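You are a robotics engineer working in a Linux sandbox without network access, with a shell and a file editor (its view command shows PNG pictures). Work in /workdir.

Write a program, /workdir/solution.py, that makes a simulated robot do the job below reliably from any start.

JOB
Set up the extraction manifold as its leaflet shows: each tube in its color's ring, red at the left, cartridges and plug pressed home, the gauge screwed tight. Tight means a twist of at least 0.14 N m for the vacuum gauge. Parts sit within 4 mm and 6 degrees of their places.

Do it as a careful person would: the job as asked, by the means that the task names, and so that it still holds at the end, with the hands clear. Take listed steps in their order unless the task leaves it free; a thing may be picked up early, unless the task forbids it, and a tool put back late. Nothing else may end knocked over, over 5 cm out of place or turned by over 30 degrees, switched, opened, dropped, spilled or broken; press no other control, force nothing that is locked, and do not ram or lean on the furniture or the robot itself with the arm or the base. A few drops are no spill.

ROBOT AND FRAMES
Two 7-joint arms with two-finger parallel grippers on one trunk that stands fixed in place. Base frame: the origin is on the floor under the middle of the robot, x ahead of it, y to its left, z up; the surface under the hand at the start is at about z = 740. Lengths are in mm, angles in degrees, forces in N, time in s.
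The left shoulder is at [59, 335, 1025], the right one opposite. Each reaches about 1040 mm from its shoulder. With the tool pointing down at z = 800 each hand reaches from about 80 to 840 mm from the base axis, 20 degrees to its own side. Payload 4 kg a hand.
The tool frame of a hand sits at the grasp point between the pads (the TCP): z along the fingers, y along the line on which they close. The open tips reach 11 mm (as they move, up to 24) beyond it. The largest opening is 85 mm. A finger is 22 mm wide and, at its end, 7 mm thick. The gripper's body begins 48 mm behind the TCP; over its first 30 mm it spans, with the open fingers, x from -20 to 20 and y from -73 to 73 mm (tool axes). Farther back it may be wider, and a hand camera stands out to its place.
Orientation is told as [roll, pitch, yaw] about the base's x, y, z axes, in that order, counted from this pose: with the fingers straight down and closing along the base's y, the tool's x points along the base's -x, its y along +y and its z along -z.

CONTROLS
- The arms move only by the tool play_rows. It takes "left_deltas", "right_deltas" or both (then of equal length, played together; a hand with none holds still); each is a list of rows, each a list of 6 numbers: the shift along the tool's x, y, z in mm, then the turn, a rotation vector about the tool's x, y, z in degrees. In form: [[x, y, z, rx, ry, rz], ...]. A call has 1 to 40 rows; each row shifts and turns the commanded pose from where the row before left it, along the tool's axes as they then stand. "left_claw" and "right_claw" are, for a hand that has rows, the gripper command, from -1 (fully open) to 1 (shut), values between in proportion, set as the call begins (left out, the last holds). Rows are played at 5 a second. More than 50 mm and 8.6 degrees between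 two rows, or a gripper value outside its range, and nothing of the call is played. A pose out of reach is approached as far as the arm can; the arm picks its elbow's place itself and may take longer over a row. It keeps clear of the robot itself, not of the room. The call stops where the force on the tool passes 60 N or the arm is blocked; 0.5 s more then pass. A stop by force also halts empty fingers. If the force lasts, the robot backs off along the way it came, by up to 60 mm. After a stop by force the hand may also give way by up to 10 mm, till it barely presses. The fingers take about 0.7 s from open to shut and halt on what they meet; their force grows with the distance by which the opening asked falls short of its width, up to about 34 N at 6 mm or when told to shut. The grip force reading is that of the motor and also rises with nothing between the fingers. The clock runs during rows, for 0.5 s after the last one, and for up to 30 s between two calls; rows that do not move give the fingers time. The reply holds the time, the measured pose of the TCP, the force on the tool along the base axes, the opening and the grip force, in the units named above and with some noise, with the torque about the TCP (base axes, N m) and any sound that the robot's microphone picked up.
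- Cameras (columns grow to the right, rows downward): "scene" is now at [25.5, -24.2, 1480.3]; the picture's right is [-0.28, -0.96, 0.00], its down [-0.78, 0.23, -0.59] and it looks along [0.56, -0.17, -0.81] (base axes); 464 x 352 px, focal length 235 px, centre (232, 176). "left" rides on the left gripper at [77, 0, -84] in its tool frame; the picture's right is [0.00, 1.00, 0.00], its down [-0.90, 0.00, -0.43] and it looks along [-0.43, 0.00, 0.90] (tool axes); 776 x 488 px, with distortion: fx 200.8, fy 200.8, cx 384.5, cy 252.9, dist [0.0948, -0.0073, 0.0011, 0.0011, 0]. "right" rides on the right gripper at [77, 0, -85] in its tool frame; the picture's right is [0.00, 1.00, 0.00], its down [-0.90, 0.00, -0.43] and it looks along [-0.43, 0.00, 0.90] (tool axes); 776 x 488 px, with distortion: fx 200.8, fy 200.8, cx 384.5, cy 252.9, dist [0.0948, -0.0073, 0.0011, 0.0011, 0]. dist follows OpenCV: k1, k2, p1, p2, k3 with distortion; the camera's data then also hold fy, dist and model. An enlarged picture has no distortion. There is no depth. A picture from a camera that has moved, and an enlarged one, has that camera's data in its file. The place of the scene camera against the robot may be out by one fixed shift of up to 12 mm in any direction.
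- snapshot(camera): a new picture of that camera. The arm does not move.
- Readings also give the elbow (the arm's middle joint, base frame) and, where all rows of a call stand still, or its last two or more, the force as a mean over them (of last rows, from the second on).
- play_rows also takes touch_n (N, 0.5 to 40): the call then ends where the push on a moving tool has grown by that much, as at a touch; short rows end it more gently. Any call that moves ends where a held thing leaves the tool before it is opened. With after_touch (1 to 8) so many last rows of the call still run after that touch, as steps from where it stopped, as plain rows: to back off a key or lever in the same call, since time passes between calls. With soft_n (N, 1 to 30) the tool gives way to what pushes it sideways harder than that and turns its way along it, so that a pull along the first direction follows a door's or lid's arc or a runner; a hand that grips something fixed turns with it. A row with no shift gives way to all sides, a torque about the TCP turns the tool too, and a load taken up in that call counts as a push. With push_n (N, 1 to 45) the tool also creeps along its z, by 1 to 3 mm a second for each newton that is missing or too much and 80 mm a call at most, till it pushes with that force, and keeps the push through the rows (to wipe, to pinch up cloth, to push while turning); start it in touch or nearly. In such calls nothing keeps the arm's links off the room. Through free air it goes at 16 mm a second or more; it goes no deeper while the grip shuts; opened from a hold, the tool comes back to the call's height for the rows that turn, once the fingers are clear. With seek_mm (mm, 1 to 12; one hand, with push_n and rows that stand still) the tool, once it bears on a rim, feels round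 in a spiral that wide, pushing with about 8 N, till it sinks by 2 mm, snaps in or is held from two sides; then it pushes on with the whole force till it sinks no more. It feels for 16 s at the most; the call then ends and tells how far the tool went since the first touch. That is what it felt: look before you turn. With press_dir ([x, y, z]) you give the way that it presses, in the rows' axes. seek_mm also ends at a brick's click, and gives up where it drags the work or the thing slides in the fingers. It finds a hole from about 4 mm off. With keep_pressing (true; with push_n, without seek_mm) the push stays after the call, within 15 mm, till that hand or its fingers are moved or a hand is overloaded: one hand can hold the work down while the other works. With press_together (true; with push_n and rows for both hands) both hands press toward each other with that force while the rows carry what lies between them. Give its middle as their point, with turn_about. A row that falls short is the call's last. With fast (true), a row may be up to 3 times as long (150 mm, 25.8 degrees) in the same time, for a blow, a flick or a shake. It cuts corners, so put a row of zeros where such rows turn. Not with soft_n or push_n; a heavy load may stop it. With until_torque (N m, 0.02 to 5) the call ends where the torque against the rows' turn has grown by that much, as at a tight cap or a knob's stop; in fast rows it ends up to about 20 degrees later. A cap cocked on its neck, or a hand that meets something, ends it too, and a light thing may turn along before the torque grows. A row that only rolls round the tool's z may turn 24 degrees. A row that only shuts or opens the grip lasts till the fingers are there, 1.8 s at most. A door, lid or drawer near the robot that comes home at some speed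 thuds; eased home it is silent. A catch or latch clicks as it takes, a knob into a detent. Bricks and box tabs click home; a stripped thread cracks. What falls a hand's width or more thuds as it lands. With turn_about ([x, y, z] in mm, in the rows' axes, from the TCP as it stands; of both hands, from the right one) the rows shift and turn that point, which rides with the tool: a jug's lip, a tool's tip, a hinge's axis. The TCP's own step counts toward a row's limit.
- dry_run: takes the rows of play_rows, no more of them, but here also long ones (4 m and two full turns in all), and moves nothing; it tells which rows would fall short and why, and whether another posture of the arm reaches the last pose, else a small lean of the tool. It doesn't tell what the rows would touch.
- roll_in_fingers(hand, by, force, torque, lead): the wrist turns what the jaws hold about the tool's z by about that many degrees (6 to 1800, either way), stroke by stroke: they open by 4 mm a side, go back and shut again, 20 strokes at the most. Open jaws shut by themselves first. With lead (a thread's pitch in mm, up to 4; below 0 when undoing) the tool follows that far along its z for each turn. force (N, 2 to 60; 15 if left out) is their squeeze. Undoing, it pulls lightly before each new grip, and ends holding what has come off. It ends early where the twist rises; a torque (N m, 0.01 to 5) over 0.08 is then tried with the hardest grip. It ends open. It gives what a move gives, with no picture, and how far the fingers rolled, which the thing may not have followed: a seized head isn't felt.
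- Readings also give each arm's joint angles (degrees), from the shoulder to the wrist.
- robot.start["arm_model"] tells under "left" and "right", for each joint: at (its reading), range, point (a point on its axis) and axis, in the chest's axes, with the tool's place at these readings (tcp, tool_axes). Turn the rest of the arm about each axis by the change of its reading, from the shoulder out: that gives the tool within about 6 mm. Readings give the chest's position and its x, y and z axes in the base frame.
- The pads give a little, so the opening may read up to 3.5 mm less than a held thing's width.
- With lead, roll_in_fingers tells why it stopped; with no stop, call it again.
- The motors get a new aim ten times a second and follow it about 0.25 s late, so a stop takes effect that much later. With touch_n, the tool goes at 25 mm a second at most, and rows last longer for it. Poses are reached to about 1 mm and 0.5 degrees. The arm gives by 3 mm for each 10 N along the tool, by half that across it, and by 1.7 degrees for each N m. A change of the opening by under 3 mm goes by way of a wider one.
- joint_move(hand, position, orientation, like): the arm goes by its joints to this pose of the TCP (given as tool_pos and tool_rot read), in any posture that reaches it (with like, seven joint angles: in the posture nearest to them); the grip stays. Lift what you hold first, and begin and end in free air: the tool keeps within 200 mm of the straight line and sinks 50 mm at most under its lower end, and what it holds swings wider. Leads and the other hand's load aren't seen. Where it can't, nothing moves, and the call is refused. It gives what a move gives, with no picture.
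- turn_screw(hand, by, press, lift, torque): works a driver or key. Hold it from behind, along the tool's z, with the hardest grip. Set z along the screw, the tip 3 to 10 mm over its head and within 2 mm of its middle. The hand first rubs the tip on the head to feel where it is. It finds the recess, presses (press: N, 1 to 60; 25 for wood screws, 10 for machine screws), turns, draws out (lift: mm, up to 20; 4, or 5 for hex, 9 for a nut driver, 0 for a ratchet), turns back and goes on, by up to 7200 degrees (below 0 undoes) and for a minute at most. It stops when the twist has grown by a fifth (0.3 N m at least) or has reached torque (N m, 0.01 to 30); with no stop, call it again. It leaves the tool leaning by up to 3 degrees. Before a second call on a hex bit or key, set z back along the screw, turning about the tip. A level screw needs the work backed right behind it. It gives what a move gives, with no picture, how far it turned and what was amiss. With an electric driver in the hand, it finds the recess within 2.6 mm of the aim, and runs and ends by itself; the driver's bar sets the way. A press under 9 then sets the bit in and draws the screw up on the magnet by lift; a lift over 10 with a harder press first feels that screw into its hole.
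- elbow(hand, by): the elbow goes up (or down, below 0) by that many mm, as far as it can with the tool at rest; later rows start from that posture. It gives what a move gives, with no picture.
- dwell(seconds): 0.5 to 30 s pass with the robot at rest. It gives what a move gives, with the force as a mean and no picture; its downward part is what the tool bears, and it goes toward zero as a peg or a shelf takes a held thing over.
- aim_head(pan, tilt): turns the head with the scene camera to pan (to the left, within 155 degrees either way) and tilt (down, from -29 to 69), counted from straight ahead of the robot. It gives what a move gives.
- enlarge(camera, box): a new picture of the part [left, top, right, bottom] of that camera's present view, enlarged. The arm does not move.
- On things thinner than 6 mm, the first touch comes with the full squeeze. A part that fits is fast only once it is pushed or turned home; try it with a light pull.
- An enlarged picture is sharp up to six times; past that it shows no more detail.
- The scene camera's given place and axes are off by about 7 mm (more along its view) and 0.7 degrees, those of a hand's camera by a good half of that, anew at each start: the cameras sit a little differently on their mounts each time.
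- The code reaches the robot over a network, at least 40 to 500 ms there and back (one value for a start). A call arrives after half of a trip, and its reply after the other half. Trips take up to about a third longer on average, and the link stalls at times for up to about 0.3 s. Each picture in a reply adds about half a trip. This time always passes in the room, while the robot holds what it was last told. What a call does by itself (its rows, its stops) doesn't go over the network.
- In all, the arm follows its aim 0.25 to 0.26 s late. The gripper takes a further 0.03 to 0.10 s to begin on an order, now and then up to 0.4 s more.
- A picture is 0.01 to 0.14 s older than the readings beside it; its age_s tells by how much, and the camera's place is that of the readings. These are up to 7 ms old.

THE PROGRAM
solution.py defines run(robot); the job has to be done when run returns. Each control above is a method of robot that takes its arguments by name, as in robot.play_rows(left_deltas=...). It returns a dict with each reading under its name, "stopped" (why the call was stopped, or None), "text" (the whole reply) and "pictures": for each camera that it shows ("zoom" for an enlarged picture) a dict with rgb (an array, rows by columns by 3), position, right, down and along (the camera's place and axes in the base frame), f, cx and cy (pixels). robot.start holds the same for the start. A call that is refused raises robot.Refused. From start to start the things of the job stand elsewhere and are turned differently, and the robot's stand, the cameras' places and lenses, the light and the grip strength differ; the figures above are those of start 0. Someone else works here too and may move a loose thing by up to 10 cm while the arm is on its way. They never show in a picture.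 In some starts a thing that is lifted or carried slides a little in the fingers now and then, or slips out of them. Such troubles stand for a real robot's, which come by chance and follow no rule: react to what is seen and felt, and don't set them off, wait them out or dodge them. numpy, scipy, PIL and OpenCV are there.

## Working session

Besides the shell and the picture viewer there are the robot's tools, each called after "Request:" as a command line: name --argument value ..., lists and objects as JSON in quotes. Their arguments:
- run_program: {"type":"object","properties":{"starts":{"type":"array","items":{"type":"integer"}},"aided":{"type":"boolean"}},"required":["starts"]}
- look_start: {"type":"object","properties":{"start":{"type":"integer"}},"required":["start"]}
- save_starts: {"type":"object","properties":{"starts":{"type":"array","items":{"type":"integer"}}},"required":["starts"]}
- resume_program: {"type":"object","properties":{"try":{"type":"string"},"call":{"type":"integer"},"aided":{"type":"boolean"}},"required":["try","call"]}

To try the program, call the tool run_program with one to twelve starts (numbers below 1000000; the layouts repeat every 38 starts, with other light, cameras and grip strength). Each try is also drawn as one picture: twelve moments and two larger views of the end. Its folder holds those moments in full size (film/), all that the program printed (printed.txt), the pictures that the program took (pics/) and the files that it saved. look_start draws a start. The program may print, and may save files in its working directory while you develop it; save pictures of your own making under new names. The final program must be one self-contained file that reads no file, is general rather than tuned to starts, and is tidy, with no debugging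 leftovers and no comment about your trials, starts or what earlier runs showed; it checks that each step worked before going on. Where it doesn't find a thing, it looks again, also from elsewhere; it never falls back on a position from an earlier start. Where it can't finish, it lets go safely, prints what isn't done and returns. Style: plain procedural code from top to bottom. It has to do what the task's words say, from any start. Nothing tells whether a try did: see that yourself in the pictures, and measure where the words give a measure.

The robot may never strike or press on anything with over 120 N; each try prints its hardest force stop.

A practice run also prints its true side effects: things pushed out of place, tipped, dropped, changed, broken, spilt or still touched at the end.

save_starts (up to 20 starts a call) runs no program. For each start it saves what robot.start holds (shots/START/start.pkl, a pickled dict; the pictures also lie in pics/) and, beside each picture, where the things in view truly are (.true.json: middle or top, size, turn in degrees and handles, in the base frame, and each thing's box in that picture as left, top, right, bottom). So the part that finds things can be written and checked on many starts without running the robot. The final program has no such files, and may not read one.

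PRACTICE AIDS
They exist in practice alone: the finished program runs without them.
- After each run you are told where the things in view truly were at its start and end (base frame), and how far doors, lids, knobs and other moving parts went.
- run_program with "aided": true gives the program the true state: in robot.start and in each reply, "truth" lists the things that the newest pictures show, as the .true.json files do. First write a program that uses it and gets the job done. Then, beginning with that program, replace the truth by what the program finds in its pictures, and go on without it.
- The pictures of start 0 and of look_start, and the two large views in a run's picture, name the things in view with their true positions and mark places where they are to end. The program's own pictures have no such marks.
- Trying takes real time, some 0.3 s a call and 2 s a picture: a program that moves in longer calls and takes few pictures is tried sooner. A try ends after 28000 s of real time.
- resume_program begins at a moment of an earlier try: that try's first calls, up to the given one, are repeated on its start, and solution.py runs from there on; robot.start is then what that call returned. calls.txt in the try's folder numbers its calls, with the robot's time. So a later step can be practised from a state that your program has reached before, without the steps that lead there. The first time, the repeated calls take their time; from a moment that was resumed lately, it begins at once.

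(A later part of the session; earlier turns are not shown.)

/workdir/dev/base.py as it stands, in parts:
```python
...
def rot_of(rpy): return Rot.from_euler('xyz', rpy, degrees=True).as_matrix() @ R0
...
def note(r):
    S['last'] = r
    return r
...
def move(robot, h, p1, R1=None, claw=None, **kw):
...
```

View /workdir/runs/003_start0/film.png

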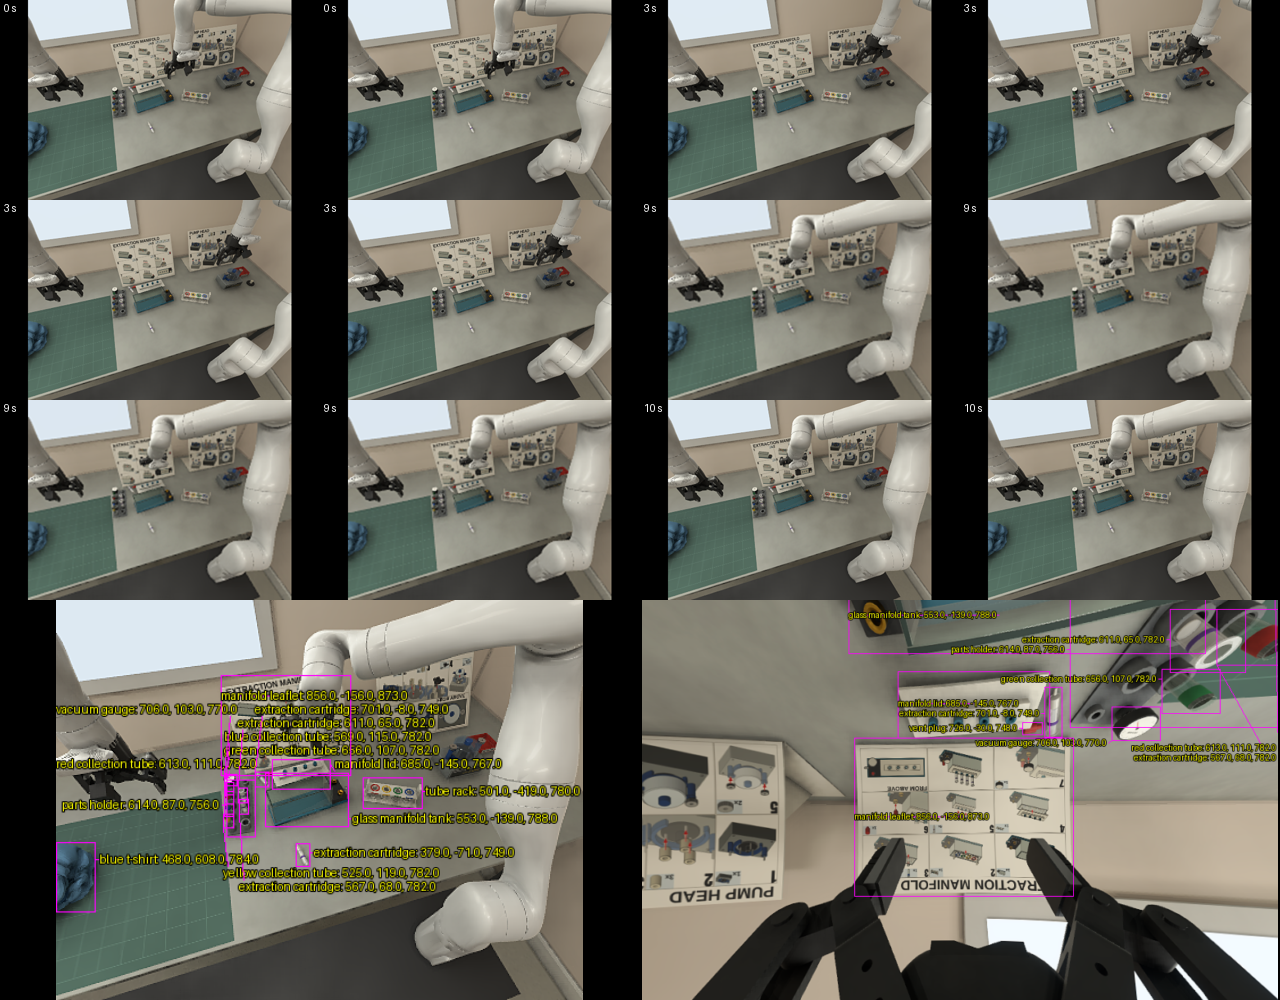

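```bash
cd /workdir; python3 -c "
from PIL import Image
p='runs/003_start0/pics/'
im=Image.new('RGB',(464*4,352*2))
for i,n in enumerate(['003','004','005','008','009','006','007']):
    im.paste(Image.open(p+n+'_zoom.png'),((i%4)*464,(i//4)*352))
im.save('pics/a.png')
Image.open(p+'013_zoom.png').rotate(180).resize((1552,974),Image.LANCZOS).save('pics/b.png')
"
```

```text
(no output)
```

View /workdir/pics/a.png

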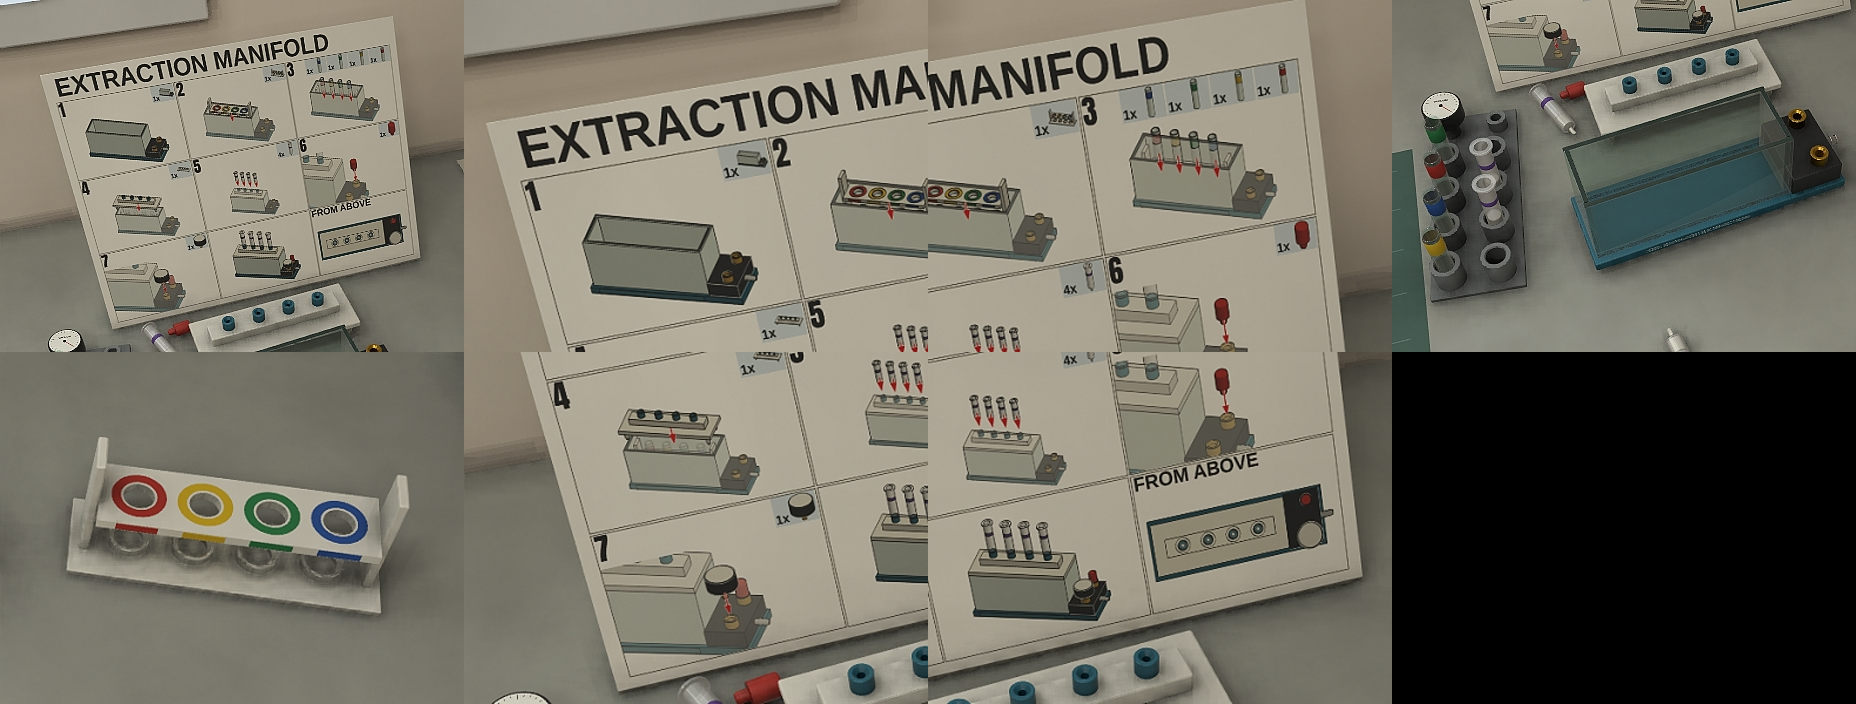

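View /workdir/pics/b.png

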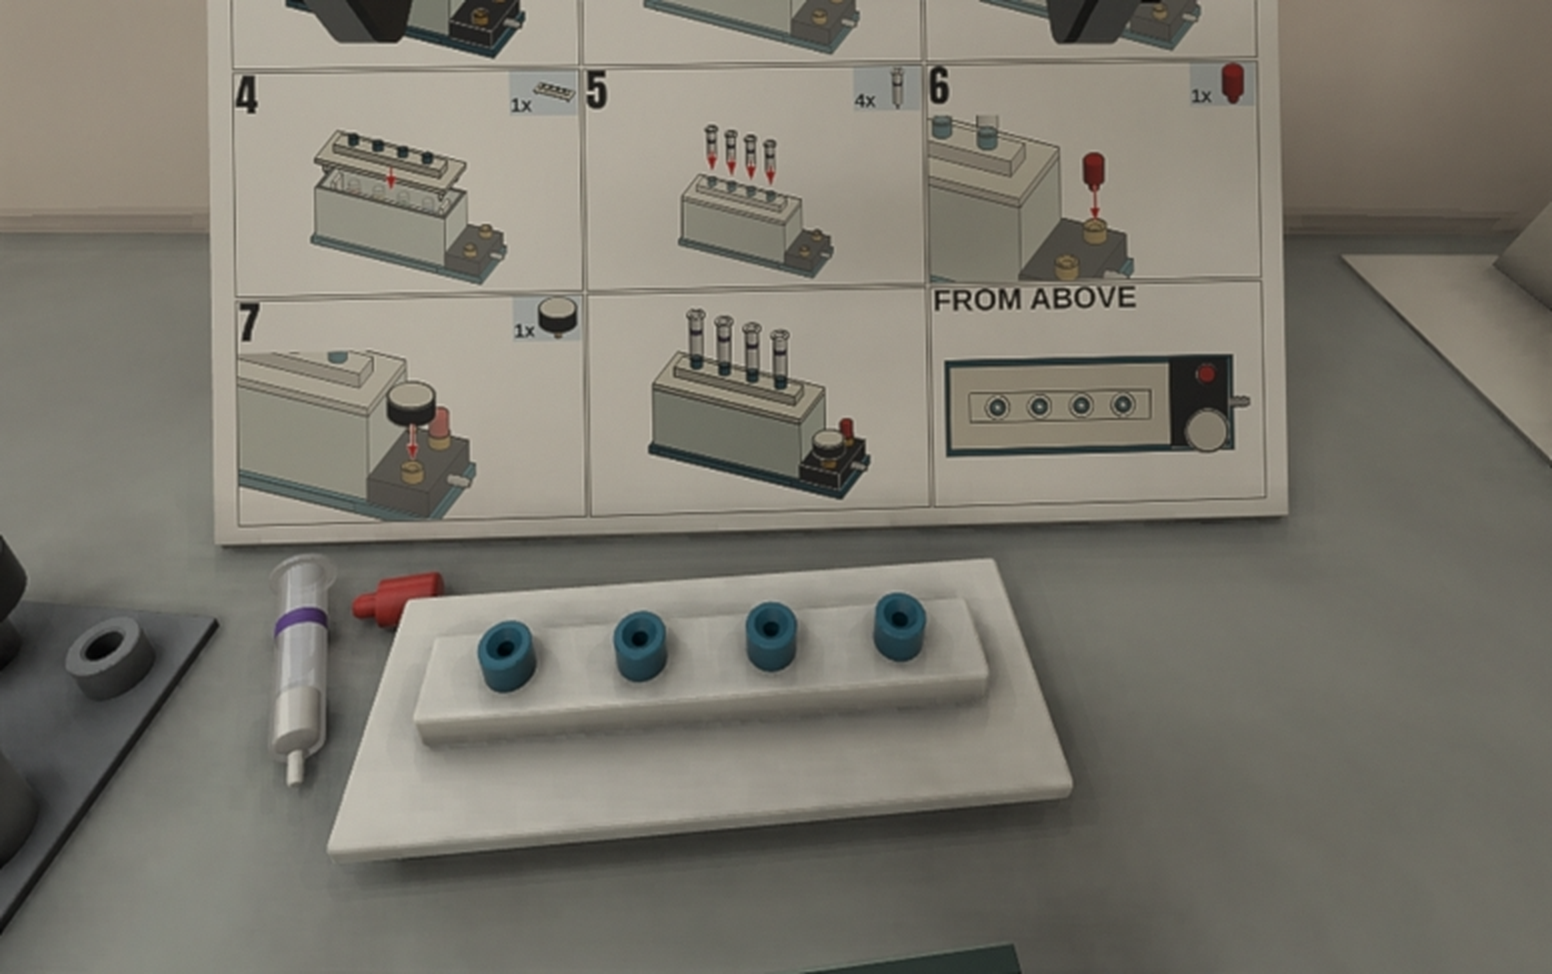

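```bash
cd /workdir; cat > dev/truth.py <<'EOF'
import json
def truth(s):
    seen={}
    for c in ['scene','left','right']:
        d=json.load(open(f'/workdir/shots/{s}/pics/000_{c}.true.json'))
        for t in d['things']:
            seen[(t['name'],tuple(t.get('centre',[])))]=t
    return list(seen.values())
EOF
python3 -c "
import sys; sys.path.insert(0,'dev')
from truth import *
import numpy as np
for s in range(38):
    T=truth(s)
    def f(n):
        return ' '.join('(%d,%d,%d y%d t%d)'%(*t['centre'],t['yaw'],t['tilt']) for t in T if t['name']==n)
    print(s,'tank',f('glass manifold tank'),'rack',f('tube rack'),'lid',f('manifold lid'),'hold',f('parts holder'),'leaf',f('manifold leaflet'))
    print('     cart',f('extraction cartridge'),'G',f('vacuum gauge'),'P',f('vent plug'))
    H=[t for t in T if t['name']=='parts holder'][0]
    a=np.radians(H['yaw']); R=np.array([[np.cos(a),np.sin(a)],[-np.sin(a),np.cos(a)]])
    odd=[(t['name'][:4],(R@(np.array(t['centre'][:2])-H['centre'][:2])).round().tolist(),t['centre'][2],t['tilt']) for t in T if 'collection' in t['name'] and (t['tilt']!=0 or t['centre'][2]!=782)]
    if odd: print('     ODD',odd)
"
```

```text
0 tank (553,-139,788 y-84 t0) rack (501,-419,780 y-116 t0) lid (685,-145,767 y-85 t0) hold (614,87,756 y-95 t0) leaf (856,-156,873 y-88 t0)
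     cart (379,-71,749 y-80 t87) (567,68,782 y-95 t3) (611,65,782 y-95 t3) (701,-8,749 y111 t87) G (706,103,770 y-95 t0) P (726,-30,748 y-168 t90)
1 tank (574,-142,788 y-58 t0) rack (560,-423,780 y-34 t0) lid (736,-61,767 y91 t0) hold (652,131,756 y-90 t0) leaf 
     cart (375,27,749 y-117 t87) (594,27,749 y89 t87) (650,109,782 y-90 t3) (694,109,782 y-90 t3) G (730,232,758 y-122 t0) P (742,106,765 y-90 t0)
2 tank (385,-120,788 y41 t0) rack (625,-387,780 y-52 t0) lid (638,-195,767 y-163 t0) hold (609,74,756 y-90 t0) leaf (865,-178,873 y-90 t0)
     cart (438,85,749 y-3 t87) (563,51,782 y-90 t3) (607,52,782 y-90 t3) (651,52,782 y-90 t3) G (742,188,758 y-137 t0) P 
3 tank (558,-125,788 y78 t0) rack (624,-392,780 y-168 t0) lid (694,-159,767 y87 t0) hold (659,124,756 y-90 t0) leaf 
     cart (424,30,749 y-134 t87) (613,102,782 y-90 t3) (679,45,751 y-171 t83) (701,102,782 y-90 t3) G (817,163,758 y-164 t0) P (720,65,754 y38 t0)
4 tank (539,-93,788 y-86 t0) rack (405,-329,780 y-86 t0) lid (658,-72,767 y-85 t0) hold (632,143,756 y-75 t0) leaf (830,-161,873 y-91 t0)
     cart (403,-6,749 y-138 t87) (594,109,782 y-75 t3) (636,121,782 y-75 t3) (679,133,782 y-75 t3) G (713,190,770 y-75 t0) P (737,118,755 y-174 t0)
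5 tank (518,-130,788 y93 t0) rack (513,-392,780 y125 t0) lid (656,-156,767 y-76 t0) hold (609,124,756 y-90 t0) leaf 
     cart (403,73,749 y110 t87) (563,101,782 y-90 t3) (607,102,782 y-90 t3) (674,50,749 y-82 t87) G (701,222,758 y52 t0) P 
6 tank (575,-123,788 y-71 t0) rack (621,-372,780 y49 t0) lid (737,-123,767 y-85 t0) hold (659,124,756 y-90 t0) leaf 
     cart (426,-1,749 y-83 t87) (633,133,753 y1 t90) (716,25,749 y-100 t87) (701,102,782 y-90 t3) G (748,204,758 y-172 t0) P (791,45,754 y-26 t0)
7 tank (493,-244,788 y114 t0) rack (666,-502,780 y-17 t0) lid (697,-302,767 y-75 t0) hold (647,22,756 y-92 t0) leaf (917,-240,873 y-91 t0)
     cart (385,-35,749 y-139 t87) (600,0,782 y-92 t3) (644,0,782 y-92 t3) (688,-2,782 y-92 t3) G (737,43,770 y-92 t0) P (755,1,759 y-79 t0)
8 tank (489,-116,788 y-177 t0) rack (614,-319,780 y95 t0) lid (745,-108,767 y-90 t0) hold (659,124,756 y-90 t0) leaf (910,-152,873 y-94 t0)
     cart (431,46,749 y31 t87) (587,40,749 y120 t87) (657,102,782 y-90 t3) (682,57,749 y50 t87) G (766,204,758 y32 t0) P (767,79,753 y-36 t90)
9 tank (450,-165,788 y0 t0) rack (479,-395,780 y135 t0) lid (670,-190,767 y96 t0) hold (609,74,756 y-90 t0) leaf 
     cart (402,13,749 y0 t87) (470,-33,749 y29 t87) (552,-45,749 y65 t87) (670,-12,749 y158 t87) G (707,161,758 y-10 t0) P (735,34,754 y-3 t0)
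10 tank (478,-106,788 y161 t0) rack (725,-388,780 y-123 t0) lid (711,-120,767 y95 t0) hold (665,155,756 y-81 t0) leaf 
     cart (468,101,749 y-134 t87) (623,126,782 y-81 t3) (667,133,782 y-81 t3) (687,45,749 y-66 t87) G (763,171,763 y-70 t0) P (787,-12,754 y-112 t0)
11 tank (526,-124,788 y-91 t0) rack (501,-351,780 y-34 t0) lid (673,-173,767 y-81 t0) hold (609,74,756 y-90 t0) leaf 
     cart (377,-81,749 y148 t87) (563,51,782 y-90 t3) (643,-12,749 y74 t87) (651,52,782 y-90 t3) G (669,164,758 y-116 t0) P 
12 tank (502,-195,788 y133 t0) rack (716,-192,780 y-70 t0) lid (674,274,767 y5 t0) hold (659,124,756 y-90 t0) leaf 
     cart (548,62,749 y100 t87) (613,102,782 y-90 t3) (610,-36,749 y96 t87) (701,102,782 y-90 t3) G (823,189,758 y166 t0) P (786,113,754 y176 t0)
13 tank (414,-160,788 y11 t0) rack (500,-289,780 y3 t0) lid (666,-134,767 y-92 t0) hold (587,105,756 y-87 t0) leaf 
     cart (515,-29,749 y11 t87) (542,80,782 y-87 t3) (580,58,752 y112 t92) (691,-7,749 y-163 t87) G (709,132,758 y7 t0) P (694,73,759 y5 t0)
14 tank (551,-109,788 y-99 t0) rack (707,-341,780 y157 t0) lid (710,-112,767 y-101 t0) hold (686,120,756 y-95 t0) leaf 
     cart (442,104,749 y179 t87) (639,101,782 y-95 t3) (683,98,782 y-95 t3) (726,94,782 y-95 t3) G (804,173,758 y95 t0) P (731,39,754 y143 t0)
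15 tank (571,-68,788 y-87 t0) rack (611,-337,780 y-11 t0) lid (722,-12,767 y87 t0) hold (659,174,756 y-90 t0) leaf 
     cart (406,103,749 y-27 t87) (613,151,782 y-90 t3) (657,152,782 y-90 t3) (707,101,768 y-24 t53) G (751,244,758 y-76 t0) P (754,122,754 y-78 t0)
16 tank (349,5,788 y60 t0) rack (475,-240,780 y57 t0) lid (671,-224,767 y-115 t0) hold (609,24,756 y-90 t0) leaf 
     cart (510,-87,749 y-91 t87) (554,-76,749 y71 t87) (607,-66,749 y74 t87) (652,-48,749 y88 t87) G (736,91,758 y147 t0) P (745,5,754 y-69 t0)
17 tank (468,-109,788 y-14 t0) rack (466,-305,780 y2 t0) lid (670,-114,767 y92 t0) hold (609,74,756 y-90 t0) leaf (874,-120,873 y-90 t0)
     cart (399,16,749 y111 t87) (563,52,782 y-90 t3) (568,0,749 y152 t87) (656,25,752 y-67 t92) G (747,101,760 y89 t91) P (733,-1,754 y-67 t0)
18 tank (480,-166,788 y90 t0) rack (659,-388,780 y70 t0) lid (637,-119,767 y-99 t0) hold (597,139,756 y-95 t0) leaf 
     cart (433,39,749 y-142 t87) (549,120,782 y-95 t3) (643,37,749 y161 t87) (743,-31,749 y43 t87) G (689,154,770 y-95 t0) P (761,53,754 y174 t0)
19 tank (453,-250,788 y-145 t0) rack (494,-514,780 y98 t0) lid (646,-274,767 y-84 t0) hold (609,-26,756 y-90 t0) leaf (830,-341,873 y-94 t0)
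     cart (422,-13,749 y97 t87) (563,-49,782 y-90 t3) (607,-48,782 y-90 t3) (661,-83,752 y-56 t92) G (735,30,758 y-54 t0) P (740,-33,754 y-157 t0)
20 tank (475,-212,788 y91 t0) rack (513,-459,780 y-180 t0) lid (629,-227,767 y-114 t0) hold (583,38,756 y-88 t0) leaf 
     cart (494,12,782 y-88 t3) (538,14,782 y-88 t3) (582,16,782 y-88 t3) (655,-45,749 y-102 t87) G (774,78,758 y-100 t0) P (737,-86,754 y74 t0)
21 tank (494,-211,788 y-85 t0) rack (670,-433,780 y86 t0) lid (674,-168,767 y-131 t0) hold  leaf 
     cart (439,17,749 y98 t87) (613,52,782 y-90 t3) (657,52,782 y-90 t3) (663,-32,749 y94 t87) G (760,157,758 y-119 t0) P (760,82,759 y69 t0)Traceback (most recent call last):
  File "<string>", line 11, in <module>
    H=[t for t in T if t['name']=='parts holder'][0]
      ~~~~~~~~~~~~~~~~~~~~~~~~~~~~~~~~~~~~~~~~~~~^^^
IndexError: list index out of range
```

```bash
cd /workdir; python3 -c "
import sys; sys.path.insert(0,'dev')
from truth import *
import numpy as np
for s in range(21,38):
    T=truth(s)
    def f(n):
        return ' '.join('(%d,%d,%d y%d t%d)'%(*t['centre'],t['yaw'],t['tilt']) for t in T if t['name']==n)
    print(s,'tank',f('glass manifold tank'),'rack',f('tube rack'),'lid',f('manifold lid'),'hold',f('parts holder'),'leaf',f('manifold leaflet'))
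    print('     cart',f('extraction cartridge'),'G',f('vacuum gauge'),'P',f('vent plug'))
for s in range(38):
    T=truth(s)
    H=[t for t in T if t['name']=='parts holder']
    if not H: print(s,[(t['name'][:4],t['centre']) for t in T if 'collection' in t['name']]); continue
    H=H[0]
    a=np.radians(H['yaw']); R=np.array([[np.cos(a),np.sin(a)],[-np.sin(a),np.cos(a)]])
    print(s,[(t['name'][:3],(R@(np.array(t['centre'][:2])-H['centre'][:2])).round().tolist(),t['centre'][2],t['tilt']) for t in T if 'collection' in t['name']])
import pickle
for s in range(38):
    d=pickle.load(open(f'shots/{s}/start.pkl','rb'))
    p=d['pictures']
    print(s,d['left_tool_pos'],d['right_tool_pos'],d['left_tool_rot'],d['right_tool_rot'],d['head pan, tilt'],p['scene']['f'],p['scene']['position'],p['left']['f'],p['right']['f'],p['left']['rgb'].shape,p['scene']['rgb'].shape)
"
```

```text
21 tank (494,-211,788 y-85 t0) rack (670,-433,780 y86 t0) lid (674,-168,767 y-131 t0) hold  leaf 
     cart (439,17,749 y98 t87) (613,52,782 y-90 t3) (657,52,782 y-90 t3) (663,-32,749 y94 t87) G (760,157,758 y-119 t0) P (760,82,759 y69 t0)
22 tank (471,-206,788 y10 t0) rack (614,-528,780 y-43 t0) lid (712,-293,767 y107 t0) hold (632,-1,756 y-84 t0) leaf 
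     cart (488,-103,749 y-95 t87) (588,-28,782 y-84 t3) (678,-124,749 y21 t87) (691,-32,753 y-35 t90) G (719,33,770 y-84 t0) P (741,-164,754 y174 t0)
23 tank (486,-150,788 y-110 t0) rack (664,-425,780 y-174 t0) lid (654,-166,767 y-86 t0) hold (537,80,756 y-96 t0) leaf 
     cart (396,64,749 y177 t87) (489,63,782 y-96 t3) (533,59,782 y-96 t3) (634,-26,749 y-106 t87) G (754,104,758 y-139 t0) P (741,-63,754 y107 t0)
24 tank (415,-292,788 y-4 t0) rack (626,-497,780 y38 t0) lid (687,-285,767 y71 t0) hold (567,-6,756 y-99 t0) leaf 
     cart (474,-14,782 y-99 t3) (518,-21,782 y-99 t3) (516,-163,749 y-89 t87) (674,-37,753 y-119 t85) G (746,4,758 y122 t0) P 
25 tank (436,-182,788 y6 t0) rack (464,-396,780 y-56 t0) lid (737,-243,767 y-95 t0) hold (659,-26,756 y-90 t0) leaf 
     cart (508,-72,749 y-80 t87) (613,-48,782 y-90 t3) (657,-48,782 y-90 t3) (688,-116,749 y-87 t87) G (721,58,758 y23 t0) P (787,-54,754 y73 t0)
26 tank (425,-149,788 y15 t0) rack (607,-361,780 y82 t0) lid (691,-97,767 y-97 t0) hold (609,124,756 y-90 t0) leaf 
     cart (425,123,749 y80 t87) (563,102,782 y-90 t3) (478,3,749 y-110 t87) (651,102,782 y-90 t3) G (713,235,758 y-2 t180) P (665,56,754 y70 t0)
27 tank (444,-112,788 y-162 t0) rack (514,-374,780 y-70 t0) lid (665,-90,767 y-90 t0) hold (609,124,756 y-90 t0) leaf (867,-187,873 y-88 t0)
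     cart (414,28,749 y-149 t87) (586,97,782 y-122 t6) (619,44,749 y-100 t87) (651,102,782 y-90 t3) G (705,167,763 y-139 t0) P (735,15,754 y141 t0)
28 tank (499,-206,788 y-89 t0) rack (557,-436,780 y0 t0) lid (648,-228,767 y-59 t0) hold (673,75,756 y-90 t0) leaf 
     cart (463,22,749 y17 t87) (627,52,782 y-90 t3) (582,-36,749 y4 t87) (715,52,782 y-90 t3) G (795,137,758 y-126 t0) P (720,13,754 y-119 t0)
29 tank (485,-195,788 y160 t0) rack (532,-470,780 y-148 t0) lid (706,-227,767 y94 t0) hold (650,72,756 y-92 t0) leaf 
     cart (491,-56,749 y-177 t87) (603,51,782 y-92 t3) (598,-32,749 y142 t87) (707,29,753 y-25 t94) G (782,118,760 y-48 t91) P (771,15,754 y-83 t0)
30 tank (424,-107,788 y-162 t0) rack (616,-309,780 y-78 t0) lid (650,-70,767 y-91 t0) hold (627,152,756 y-83 t0) leaf 
     cart (393,52,749 y-167 t87) (505,43,749 y7 t87) (628,130,782 y-83 t3) (672,135,782 y-83 t3) G (755,220,758 y17 t0) P (692,149,753 y67 t90)
31 tank (443,-127,788 y152 t0) rack (598,-399,780 y-7 t0) lid (708,-75,767 y109 t0) hold (659,124,756 y-90 t0) leaf 
     cart (448,44,749 y175 t87) (613,101,782 y-90 t3) (657,102,782 y-90 t3) (701,102,782 y-90 t3) G (750,208,758 y-55 t0) P (726,65,754 y-17 t0)
32 tank (516,-226,788 y118 t0) rack (546,-434,780 y16 t0) lid (717,-248,767 y-98 t0) hold (617,-7,756 y-82 t0) leaf 
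     cart (531,-42,782 y-82 t3) (574,-36,782 y-82 t3) (618,-29,782 y-82 t3) (675,-102,749 y-132 t87) G (805,18,758 y-71 t0) P (794,-143,754 y70 t0)
33 tank (473,-148,788 y-158 t0) rack (679,-349,780 y59 t0) lid (712,-125,767 y89 t0) hold (659,124,756 y-90 t0) leaf 
     cart (493,-13,749 y-69 t87) (625,50,751 y172 t83) (662,34,749 y-14 t87) (706,71,751 y127 t83) G (803,221,758 y139 t0) P (780,72,754 y11 t0)
34 tank (530,-251,788 y91 t0) rack (454,-501,780 y16 t0) lid (704,-272,767 y-68 t0) hold  leaf 
     cart (432,-27,749 y-17 t87) (620,-39,782 y-88 t3) (664,-36,782 y-88 t3) (715,-66,752 y-35 t92) G (745,78,758 y171 t0) P (766,-1,759 y-61 t0)
35 tank (517,-299,788 y-87 t0) rack (679,-510,780 y62 t0) lid (677,-281,767 y-81 t0) hold (659,-26,756 y-90 t0) leaf 
     cart (492,-89,749 y-125 t87) (613,-48,782 y-90 t3) (657,-48,782 y-90 t3) (727,-121,749 y-100 t87) G (739,47,758 y22 t0) P 
36 tank (501,-231,788 y135 t0) rack (674,-474,780 y79 t0) lid (733,-246,767 y-101 t0) hold (652,58,756 y-91 t0) leaf 
     cart (514,13,749 y46 t87) (578,-61,749 y-70 t87) (650,36,782 y-91 t3) (702,-92,749 y-106 t87) G (789,100,758 y44 t0) P (769,-55,754 y-128 t0)
37 tank (497,-196,788 y-155 t0) rack (557,-387,780 y174 t0) lid (717,-152,767 y-85 t0) hold (621,143,756 y-96 t0) leaf 
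     cart (436,-11,749 y-168 t87) (573,126,782 y-96 t3) (700,3,749 y87 t87) (660,117,782 y-96 t3) G (809,149,758 y76 t0) P (748,59,754 y-31 t0)
0 [('red', [-24.0, -3.0], 782.0, 0), ('yel', [-24.0, -91.0], 782.0, 0), ('gre', [-24.0, 40.0], 782.0, 0), ('blu', [-24.0, -47.0], 782.0, 0)]
1 [('red', [-24.0, -4.0], 782.0, 0), ('yel', [-23.0, -92.0], 782.0, 0), ('gre', [-24.0, 40.0], 782.0, 0), ('blu', [-23.0, -48.0], 782.0, 0)]
2 [('red', [-24.0, -4.0], 782.0, 0), ('yel', [-24.0, -92.0], 782.0, 0), ('gre', [-24.0, 40.0], 782.0, 0), ('blu', [-24.0, -48.0], 782.0, 0)]
3 [('red', [-24.0, -4.0], 782.0, 0), ('yel', [-24.0, -92.0], 782.0, 0), ('gre', [-24.0, 40.0], 782.0, 0), ('blu', [-24.0, -48.0], 782.0, 0)]
4 [('red', [-24.0, -4.0], 782.0, 0), ('yel', [-24.0, -92.0], 782.0, 0), ('gre', [-24.0, 41.0], 782.0, 0), ('blu', [-23.0, -48.0], 782.0, 0)]
5 [('red', [-24.0, -4.0], 782.0, 0), ('yel', [-24.0, -92.0], 782.0, 0), ('gre', [-24.0, 40.0], 782.0, 0), ('blu', [-24.0, -48.0], 782.0, 0)]
6 [('red', [-24.0, -4.0], 782.0, 0), ('yel', [-24.0, -92.0], 782.0, 0), ('gre', [-24.0, 40.0], 782.0, 0), ('blu', [-24.0, -48.0], 782.0, 0)]
7 [('red', [-24.0, -5.0], 782.0, 0), ('yel', [-23.0, -93.0], 782.0, 0), ('gre', [-24.0, 39.0], 782.0, 0), ('blu', [-23.0, -49.0], 782.0, 0)]
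8 [('red', [-24.0, -4.0], 782.0, 0), ('yel', [-24.0, -92.0], 782.0, 0), ('gre', [-24.0, 40.0], 782.0, 0), ('blu', [-24.0, -48.0], 782.0, 0)]
9 [('red', [-24.0, -4.0], 782.0, 0), ('yel', [-24.0, -92.0], 782.0, 0), ('gre', [-24.0, 40.0], 782.0, 0), ('blu', [-24.0, -48.0], 782.0, 0)]
10 [('red', [-24.0, -4.0], 782.0, 0), ('yel', [-25.0, -92.0], 782.0, 0), ('gre', [-24.0, 40.0], 782.0, 0), ('blu', [-24.0, -48.0], 782.0, 0)]
11 [('red', [-24.0, -4.0], 782.0, 0), ('yel', [-24.0, -92.0], 782.0, 0), ('gre', [-24.0, 40.0], 782.0, 0), ('blu', [-24.0, -48.0], 782.0, 0)]
12 [('red', [-24.0, -4.0], 782.0, 0), ('yel', [-24.0, -92.0], 782.0, 0), ('gre', [-24.0, 40.0], 782.0, 0), ('blu', [-24.0, -48.0], 782.0, 0)]
13 [('red', [-24.0, -4.0], 782.0, 0), ('yel', [-24.0, -92.0], 782.0, 0), ('gre', [-24.0, 40.0], 782.0, 0), ('blu', [-24.0, -48.0], 782.0, 0)]
14 [('red', [-24.0, -4.0], 782.0, 0), ('yel', [-23.0, -92.0], 782.0, 0), ('gre', [-24.0, 40.0], 782.0, 0), ('blu', [-23.0, -48.0], 782.0, 0)]
15 [('red', [-24.0, -4.0], 782.0, 0), ('yel', [-24.0, -92.0], 782.0, 0), ('gre', [-24.0, 40.0], 782.0, 0), ('blu', [-24.0, -48.0], 782.0, 0)]
16 [('red', [-24.0, -4.0], 782.0, 0), ('yel', [-24.0, -92.0], 782.0, 0), ('gre', [-24.0, 40.0], 782.0, 0), ('blu', [-24.0, -48.0], 782.0, 0)]
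17 [('red', [-24.0, -4.0], 782.0, 0), ('yel', [-24.0, -92.0], 782.0, 0), ('gre', [-24.0, 40.0], 782.0, 0), ('blu', [-24.0, -48.0], 782.0, 0)]
18 [('red', [-24.0, -4.0], 782.0, 0), ('yel', [-24.0, -91.0], 782.0, 0), ('gre', [-24.0, 40.0], 782.0, 0), ('blu', [-24.0, -47.0], 782.0, 0)]
19 [('red', [-24.0, -4.0], 782.0, 0), ('yel', [-24.0, -92.0], 782.0, 0), ('gre', [-24.0, 40.0], 782.0, 0), ('blu', [-24.0, -48.0], 782.0, 0)]
20 [('red', [-24.0, -4.0], 782.0, 0), ('yel', [-23.0, -92.0], 782.0, 0), ('gre', [-25.0, 40.0], 782.0, 0), ('blu', [-24.0, -48.0], 782.0, 0)]
21 [('red ', [655.0, 98.0, 782.0]), ('yell', [567.0, 98.0, 782.0]), ('gree', [699.0, 98.0, 782.0]), ('blue', [611.0, 98.0, 782.0])]
22 [('red', [-25.0, -4.0], 782.0, 0), ('yel', [-25.0, -92.0], 782.0, 0), ('gre', [-24.0, 40.0], 782.0, 0), ('blu', [-24.0, -48.0], 782.0, 0)]
23 [('red', [-25.0, -4.0], 782.0, 0), ('yel', [-25.0, -92.0], 782.0, 0), ('gre', [-24.0, 41.0], 782.0, 0), ('blu', [-24.0, -48.0], 782.0, 0)]
24 [('red', [-25.0, -5.0], 782.0, 0), ('yel', [-25.0, -92.0], 782.0, 0), ('gre', [-25.0, 40.0], 782.0, 0), ('blu', [-25.0, -48.0], 782.0, 0)]
25 [('red', [-24.0, -4.0], 782.0, 0), ('yel', [-24.0, -92.0], 782.0, 0), ('gre', [-24.0, 40.0], 782.0, 0), ('blu', [-24.0, -48.0], 782.0, 0)]
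26 [('red', [-24.0, -4.0], 782.0, 0), ('yel', [-24.0, -92.0], 782.0, 0), ('gre', [-24.0, 40.0], 782.0, 0), ('blu', [-24.0, -48.0], 782.0, 0)]
27 [('red', [-24.0, -4.0], 782.0, 0), ('yel', [-24.0, -92.0], 782.0, 0), ('gre', [-24.0, 40.0], 782.0, 0), ('blu', [-24.0, -48.0], 782.0, 0)]
28 [('red', [-24.0, -4.0], 782.0, 0), ('yel', [-23.0, -92.0], 782.0, 0), ('gre', [-24.0, 40.0], 782.0, 0), ('blu', [-23.0, -48.0], 782.0, 0)]
29 [('red', [-24.0, -5.0], 782.0, 0), ('yel', [-24.0, -93.0], 782.0, 0), ('gre', [-23.0, 39.0], 782.0, 0), ('blu', [-23.0, -49.0], 782.0, 0)]
30 [('red', [-24.0, -4.0], 782.0, 0), ('yel', [-24.0, -92.0], 782.0, 0), ('gre', [-23.0, 40.0], 782.0, 0), ('blu', [-24.0, -47.0], 782.0, 0)]
31 [('red', [-24.0, -4.0], 782.0, 0), ('yel', [-24.0, -92.0], 782.0, 0), ('gre', [-24.0, 40.0], 782.0, 0), ('blu', [-24.0, -48.0], 782.0, 0)]
32 [('red', [-24.0, -4.0], 782.0, 0), ('yel', [-24.0, -93.0], 782.0, 0), ('gre', [-24.0, 40.0], 782.0, 0), ('blu', [-24.0, -48.0], 782.0, 0)]
33 [('red', [-24.0, -4.0], 782.0, 0), ('yel', [-24.0, -92.0], 782.0, 0), ('gre', [-24.0, 40.0], 782.0, 0), ('blu', [-24.0, -48.0], 782.0, 0)]
34 [('red ', [660.0, 9.0, 782.0]), ('yell', [572.0, 6.0, 782.0]), ('gree', [704.0, 11.0, 782.0]), ('blue', [616.0, 8.0, 782.0])]
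35 [('red', [-24.0, -4.0], 782.0, 0), ('yel', [-24.0, -92.0], 782.0, 0), ('gre', [-24.0, 40.0], 782.0, 0), ('blu', [-24.0, -48.0], 782.0, 0)]
36 [('red', [-24.0, -4.0], 782.0, 0), ('yel', [-22.0, -92.0], 782.0, 0), ('gre', [-24.0, 40.0], 782.0, 0), ('blu', [-23.0, -48.0], 782.0, 0)]
37 [('red', [-25.0, -5.0], 782.0, 0), ('yel', [-25.0, -92.0], 782.0, 0), ('gre', [-24.0, 40.0], 782.0, 0), ('blu', [-25.0, -48.0], 782.0, 0)]
0 [482.0, 251.2, 1027.8] [480.6, -253.7, 1023.6] [0.0, 0.0, 0.0] [0.0, 0.0, 0.0] [-16.6, 54.0] 234.6 [  25.5  -24.2 1480.3] 200.8 200.8 (488, 776, 3) (352, 464, 3)
1 [470.2, 272.0, 1058.8] [509.3, -189.4, 1034.3] [0.0, 0.0, 0.0] [0.0, 0.0, 0.0] [-14.0, 55.9] 173.4 [  24.   -20.  1477.6] 200.8 200.8 (488, 776, 3) (352, 464, 3)
2 [496.9, 220.0, 1013.9] [498.0, -217.7, 1021.1] [0.0, 0.0, 0.0] [0.0, -0.1, 0.0] [-11.1, 57.2] 173.0 [  23.1  -15.5 1475.7] 200.8 200.8 (488, 776, 3) (352, 464, 3)
3 [507.1, 195.5, 1025.2] [436.7, -144.4, 1076.6] [0.0, 0.0, 0.0] [0.0, 0.0, 0.0] [-12.0, 53.4] 188.1 [  27.9  -17.8 1481.3] 200.8 200.8 (488, 776, 3) (352, 464, 3)
4 [418.7, 189.9, 1087.9] [526.7, -134.6, 1026.0] [0.0, 0.0, 0.0] [0.0, 0.0, 0.0] [-8.8, 54.6] 210.5 [  27.2  -12.8 1479.4] 200.8 200.8 (488, 776, 3) (352, 464, 3)
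5 [459.7, 289.7, 1051.1] [443.0, -123.7, 1107.2] [0.0, 0.0, 0.0] [0.0, 0.0, 0.0] [-15.0, 55.9] 199.2 [  23.7  -21.3 1477.6] 200.8 200.8 (488, 776, 3) (352, 464, 3)
6 [469.8, 273.2, 1070.5] [438.1, -139.4, 1098.9] [0.0, 0.0, 0.0] [0.0, 0.0, 0.0] [-11.2, 51.4] 238.1 [  30.5  -17.1 1484.3] 200.8 200.8 (488, 776, 3) (352, 464, 3)
7 [447.3, 106.4, 1038.7] [522.2, -347.4, 1020.7] [0.0, 0.0, 0.0] [0.0, -0.1, 0.0] [-22.6, 47.5] 224.0 [  29.7  -35.7 1490.5] 200.8 200.8 (488, 776, 3) (352, 464, 3)
8 [418.8, 189.2, 1104.3] [503.8, -203.6, 1004.8] [0.0, 0.0, 0.0] [0.0, 0.0, 0.0] [-12.8, 48.8] 178.9 [  33.   -20.2 1488.3] 200.8 200.8 (488, 776, 3) (352, 464, 3)
9 [441.9, 126.7, 1094.6] [418.5, -190.8, 1093.0] [0.0, 0.0, 0.0] [0.1, -0.1, 0.0] [-15.7, 54.7] 173.0 [  25.   -22.7 1479.3] 200.8 200.8 (488, 776, 3) (352, 464, 3)
10 [414.7, 198.6, 1076.6] [498.4, -217.0, 1050.2] [0.0, 0.0, 0.0] [0.1, -0.1, 0.0] [-17.0, 55.5] 236.0 [  23.4  -24.2 1478.2] 200.8 200.8 (488, 776, 3) (352, 464, 3)
11 [494.4, 225.4, 1060.0] [417.2, -193.9, 1102.3] [0.0, 0.0, 0.0] [0.1, -0.1, 0.0] [-15.0, 55.2] 181.7 [  24.6  -21.5 1478.6] 200.8 200.8 (488, 776, 3) (352, 464, 3)
12 [479.8, 255.2, 1016.3] [423.0, -180.6, 1095.8] [0.0, 0.0, 0.1] [0.1, -0.1, 0.0] [-10.8, 50.9] 215.8 [  31.4  -16.7 1485.1] 200.8 200.8 (488, 776, 3) (352, 464, 3)
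13 [485.9, 243.5, 1038.9] [488.5, -238.6, 1072.5] [0.0, 0.0, 0.1] [0.0, -0.1, 0.0] [-8.1, 57.0] 178.9 [  24.2  -11.3 1476. ] 200.8 200.8 (488, 776, 3) (352, 464, 3)
14 [427.1, 170.1, 1096.7] [442.8, -123.4, 1104.2] [0.0, 0.0, 0.0] [0.0, 0.0, 0.0] [-11.6, 51.7] 214.2 [  30.   -17.7 1483.8] 200.8 200.8 (488, 776, 3) (352, 464, 3)
15 [490.0, 234.6, 1040.4] [442.7, -124.3, 1039.9] [0.0, 0.0, 0.0] [0.0, 0.0, 0.0] [-11.8, 55.4] 241.2 [  25.3  -17.1 1478.3] 200.8 200.8 (488, 776, 3) (352, 464, 3)
16 [488.1, 238.8, 1043.2] [437.8, -140.8, 1069.6] [0.0, 0.0, 0.1] [0.0, 0.0, 0.0] [-3.2, 58.1] 195.1 [  23.3   -4.5 1474.5] 200.8 200.8 (488, 776, 3) (352, 464, 3)
17 [430.7, 161.0, 1107.2] [504.5, -202.0, 1012.6] [0.0, 0.0, 0.0] [0.0, 0.0, 0.0] [-13.2, 56.0] 200.6 [  24.2  -18.8 1477.4] 200.8 200.8 (488, 776, 3) (352, 464, 3)
18 [422.4, 181.5, 1091.2] [490.5, -234.3, 1070.1] [0.0, 0.0, 0.0] [0.0, -0.1, 0.0] [-14.9, 46.8] 197.1 [  34.5  -24.  1491.6] 200.8 200.8 (488, 776, 3) (352, 464, 3)
19 [446.2, 110.6, 1088.2] [511.5, -363.0, 1004.2] [0.0, 0.0, 0.0] [0.0, -0.1, 0.0] [-26.1, 52.7] 230.6 [  21.8  -38.1 1482.3] 200.8 200.8 (488, 776, 3) (352, 464, 3)
20 [522.4, 149.6, 1010.0] [454.3, -298.0, 1088.7] [0.0, 0.0, 0.0] [0.0, 0.0, 0.0] [-19.8, 51.9] 210.5 [  26.5  -29.7 1483.5] 200.8 200.8 (488, 776, 3) (352, 464, 3)
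21 [411.8, 204.9, 1107.5] [484.1, -247.3, 1029.7] [0.0, 0.0, 0.1] [0.0, 0.0, 0.0] [-10.3, 48.7] 185.8 [  34.   -16.4 1488.5] 200.8 200.8 (488, 776, 3) (352, 464, 3)
22 [451.2, 89.2, 1110.8] [445.7, -311.0, 1041.2] [0.0, 0.0, 0.0] [0.0, 0.0, 0.0] [-28.0, 53.3] 182.7 [  19.9  -40.4 1481.5] 200.8 200.8 (488, 776, 3) (352, 464, 3)
23 [441.3, 128.5, 1109.4] [430.1, -162.8, 1084.6] [0.0, 0.0, 0.0] [0.0, 0.0, 0.0] [-15.4, 53.1] 238.7 [  27.   -22.9 1481.7] 200.8 200.8 (488, 776, 3) (352, 464, 3)
24 [540.8, 53.9, 1062.9] [464.3, -379.3, 1108.0] [0.0, 0.0, 0.0] [0.0, 0.0, 0.0] [-23.1, 51.8] 223.1 [  24.8  -34.5 1483.8] 200.8 200.8 (488, 776, 3) (352, 464, 3)
25 [445.5, 113.4, 1079.5] [461.3, -287.5, 1095.8] [0.0, 0.0, 0.0] [0.0, -0.1, 0.0] [-17.2, 54.7] 226.8 [  24.2  -24.8 1479.3] 200.8 200.8 (488, 776, 3) (352, 464, 3)
26 [424.2, 177.6, 1063.3] [417.1, -194.1, 1078.8] [0.0, 0.0, 0.1] [0.0, 0.0, 0.0] [-9.9, 56.4] 206.1 [  24.6  -14.1 1476.9] 200.8 200.8 (488, 776, 3) (352, 464, 3)
27 [410.5, 206.9, 1086.1] [500.3, -212.7, 1043.3] [0.0, 0.0, 0.0] [0.0, 0.0, 0.0] [-8.7, 61.8] 208.5 [  17.3  -11.2 1469.5] 200.8 200.8 (488, 776, 3) (352, 464, 3)
28 [524.2, 142.3, 1006.7] [419.2, -189.3, 1081.1] [0.0, 0.0, 0.0] [0.1, -0.1, 0.0] [-14.5, 53.8] 200.1 [  26.5  -21.3 1480.6] 200.8 200.8 (488, 776, 3) (352, 464, 3)
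29 [422.7, 180.5, 1106.4] [483.1, -249.1, 1021.5] [0.0, 0.0, 0.0] [0.0, 0.0, 0.0] [-18.4, 53.6] 205.4 [  25.1  -27.  1481. ] 200.8 200.8 (488, 776, 3) (352, 464, 3)
30 [406.4, 215.3, 1101.3] [436.9, -143.6, 1084.6] [0.0, 0.0, 0.0] [0.0, 0.0, 0.0] [-9.9, 60.6] 174.4 [  18.7  -13.1 1471.1] 200.8 200.8 (488, 776, 3) (352, 464, 3)
31 [414.4, 198.9, 1074.8] [505.2, -200.1, 1011.3] [0.0, 0.0, 0.0] [0.0, 0.0, 0.0] [-10.5, 55.4] 223.0 [  25.8  -15.1 1478.4] 200.8 200.8 (488, 776, 3) (352, 464, 3)
32 [455.4, 65.7, 1074.7] [470.3, -272.0, 1031.2] [0.0, 0.0, 0.0] [0.0, 0.0, 0.0] [-20.8, 51.6] 240.7 [  26.3  -31.2 1484. ] 200.8 200.8 (488, 776, 3) (352, 464, 3)
33 [497.7, 217.7, 1026.2] [415.7, -196.8, 1075.3] [0.0, 0.0, 0.0] [0.1, -0.1, 0.0] [-7.9, 53.8] 220.1 [  28.5  -11.7 1480.7] 200.8 200.8 (488, 776, 3) (352, 464, 3)
34 [433.0, 155.1, 1101.8] [396.7, -232.5, 1098.9] [0.0, 0.0, 0.0] [0.0, -0.1, 0.0] [-23.7, 59.6] 231.0 [  14.8  -31.1 1472.4] 200.8 200.8 (488, 776, 3) (352, 464, 3)
35 [537.2, 81.5, 1015.7] [437.3, -322.3, 1066.6] [0.0, 0.0, 0.0] [0.0, 0.0, 0.0] [-23.1, 41.4] 201.8 [  35.2  -39.  1500.8] 200.8 200.8 (488, 776, 3) (352, 464, 3)
36 [440.1, 133.1, 1085.9] [476.8, -260.8, 1040.9] [0.0, 0.0, 0.0] [0.0, 0.0, 0.0] [-16.4, 47.5] 178.8 [  33.   -26.2 1490.4] 200.8 200.8 (488, 776, 3) (352, 464, 3)
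37 [512.7, 179.7, 1006.7] [415.1, -198.0, 1109.3] [0.0, 0.0, 0.0] [0.1, -0.1, 0.0] [-10.7, 53.8] 215.7 [  27.7  -15.8 1480.6] 200.8 200.8 (488, 776, 3) (352, 464, 3)
```

```bash
cd /workdir; cat >> dev/base.py <<'EOF'
def proj_px(pic, P):
    P = np.atleast_2d(np.array(P, float)) - pic['position']
    x, y, z = P @ pic['right'], P @ pic['down'], P @ pic['along']
    a, b = x/z, y/z
    if 'dist' in pic:
        k1, k2, p1, p2, k3 = pic['dist']; r2 = a*a+b*b
        g = 1+k1*r2+k2*r2*r2+k3*r2**3
        a, b = a*g+2*p1*a*b+p2*(r2+2*a*a), b*g+p1*(r2+2*b*b)+2*p2*a*b
    return np.stack([pic['cx']+pic['f']*a, pic['cy']+pic.get('fy', pic['f'])*b], 1)
def zoom_on(robot, cam, pic, P, rad):
    P = np.array(P, float)
    pts = P + rad*np.array([[1,0,0],[-1,0,0],[0,1,0],[0,-1,0],[0,0,1],[0,0,-1]])
    uv = proj_px(pic, pts)
    h, w = pic['rgb'].shape[:2]
    box = [int(max(0, uv[:,0].min())), int(max(0, uv[:,1].min())), int(min(w, uv[:,0].max())), int(min(h, uv[:,1].max()))]
    return robot.enlarge(camera=cam, box=box)
def view_from(robot, h, target, dist, rpy, off=20.0):
    R = rot_of(rpy)
    a = np.radians(25.5-off)
    d = R @ np.array([-np.sin(a), 0, np.cos(a)])
    cam = np.array(target, float) - d*dist
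    return move(robot, h, cam - R @ np.array([77, 0, -85.]), R)
EOF
cat dev/base.py > solution.py; cat >> solution.py <<'EOF'
def run(robot):
    note(robot.start)
    def shoot(h, P, rad):
        pic = robot.snapshot(camera=h)['pictures'][h]
        r = zoom_on(robot, h, pic, P, rad)
    for P, rad in (([501,-419,780], 90), ([553,-139,788], 130), ([685,-145,767], 100)):
        for rpy, d in (([0,0,0], 290), ([0,-45,0], 290), ([0,-35,70], 290), ([0,-35,-70], 290)):
            view_from(robot, 'right', P, d, rpy, 15)
            shoot('right', P, rad)
        move(robot, 'right', [P[0]-50, P[1], 1000], rot_of([0,0,0]))
    move(robot, 'right', [450,-350,1000], rot_of([0,0,0]))
    P=[630,80,780]
    for rpy, d in (([0,0,0], 270), ([0,-45,0], 290), ([0,-40,-70], 270), ([0,-40,50], 290)):
        view_from(robot, 'left', P, d, rpy, 15)
        shoot('left', P, 110)
        pic = robot.snapshot(camera='left')['pictures']['left']
        zoom_on(robot, 'left', pic, [715,-20,750], 45)
        zoom_on(robot, 'left', pic, [706,103,770], 45)
    move(robot, 'left', [450,250,1000], rot_of([0,0,0]))
    # low side views
    r = move(robot, 'right', [340,-380,830], rot_of([0,-62,-20]))
    shoot('right', [501,-419,780], 90)
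    r = move(robot, 'right', [380,-190,840], rot_of([0,-62,6]))
    shoot('right', [553,-139,788], 130)
    shoot('right', [565,-245,780], 40)
    shoot('right', [379,-71,749], 40)
    # gripper profile
    move(robot, 'right', [380,-190,1000], rot_of([0,-62,6]))
    move(robot, 'right', [400,-130,1000], rot_of([0,-65,90]))
    move(robot, 'left', [400,130,1000], rot_of([0,0,-90]))
    for claw in (-1, 0.0, 0.5, 1):
        r = note(robot.play_rows(left_deltas=[[0]*6]*4, left_claw=claw)); print(claw, r['left_gripper_width'], r['left_grasp_force'], r['left_tool_pos'])
        shoot('right', [400,130,1040], 90)
        robot.snapshot(camera='left')
    move(robot, 'left', [400,130,1000], rot_of([0,0,0]))
    shoot('right', [400,130,1100], 150)
EOF
```

```text
(no output)
```

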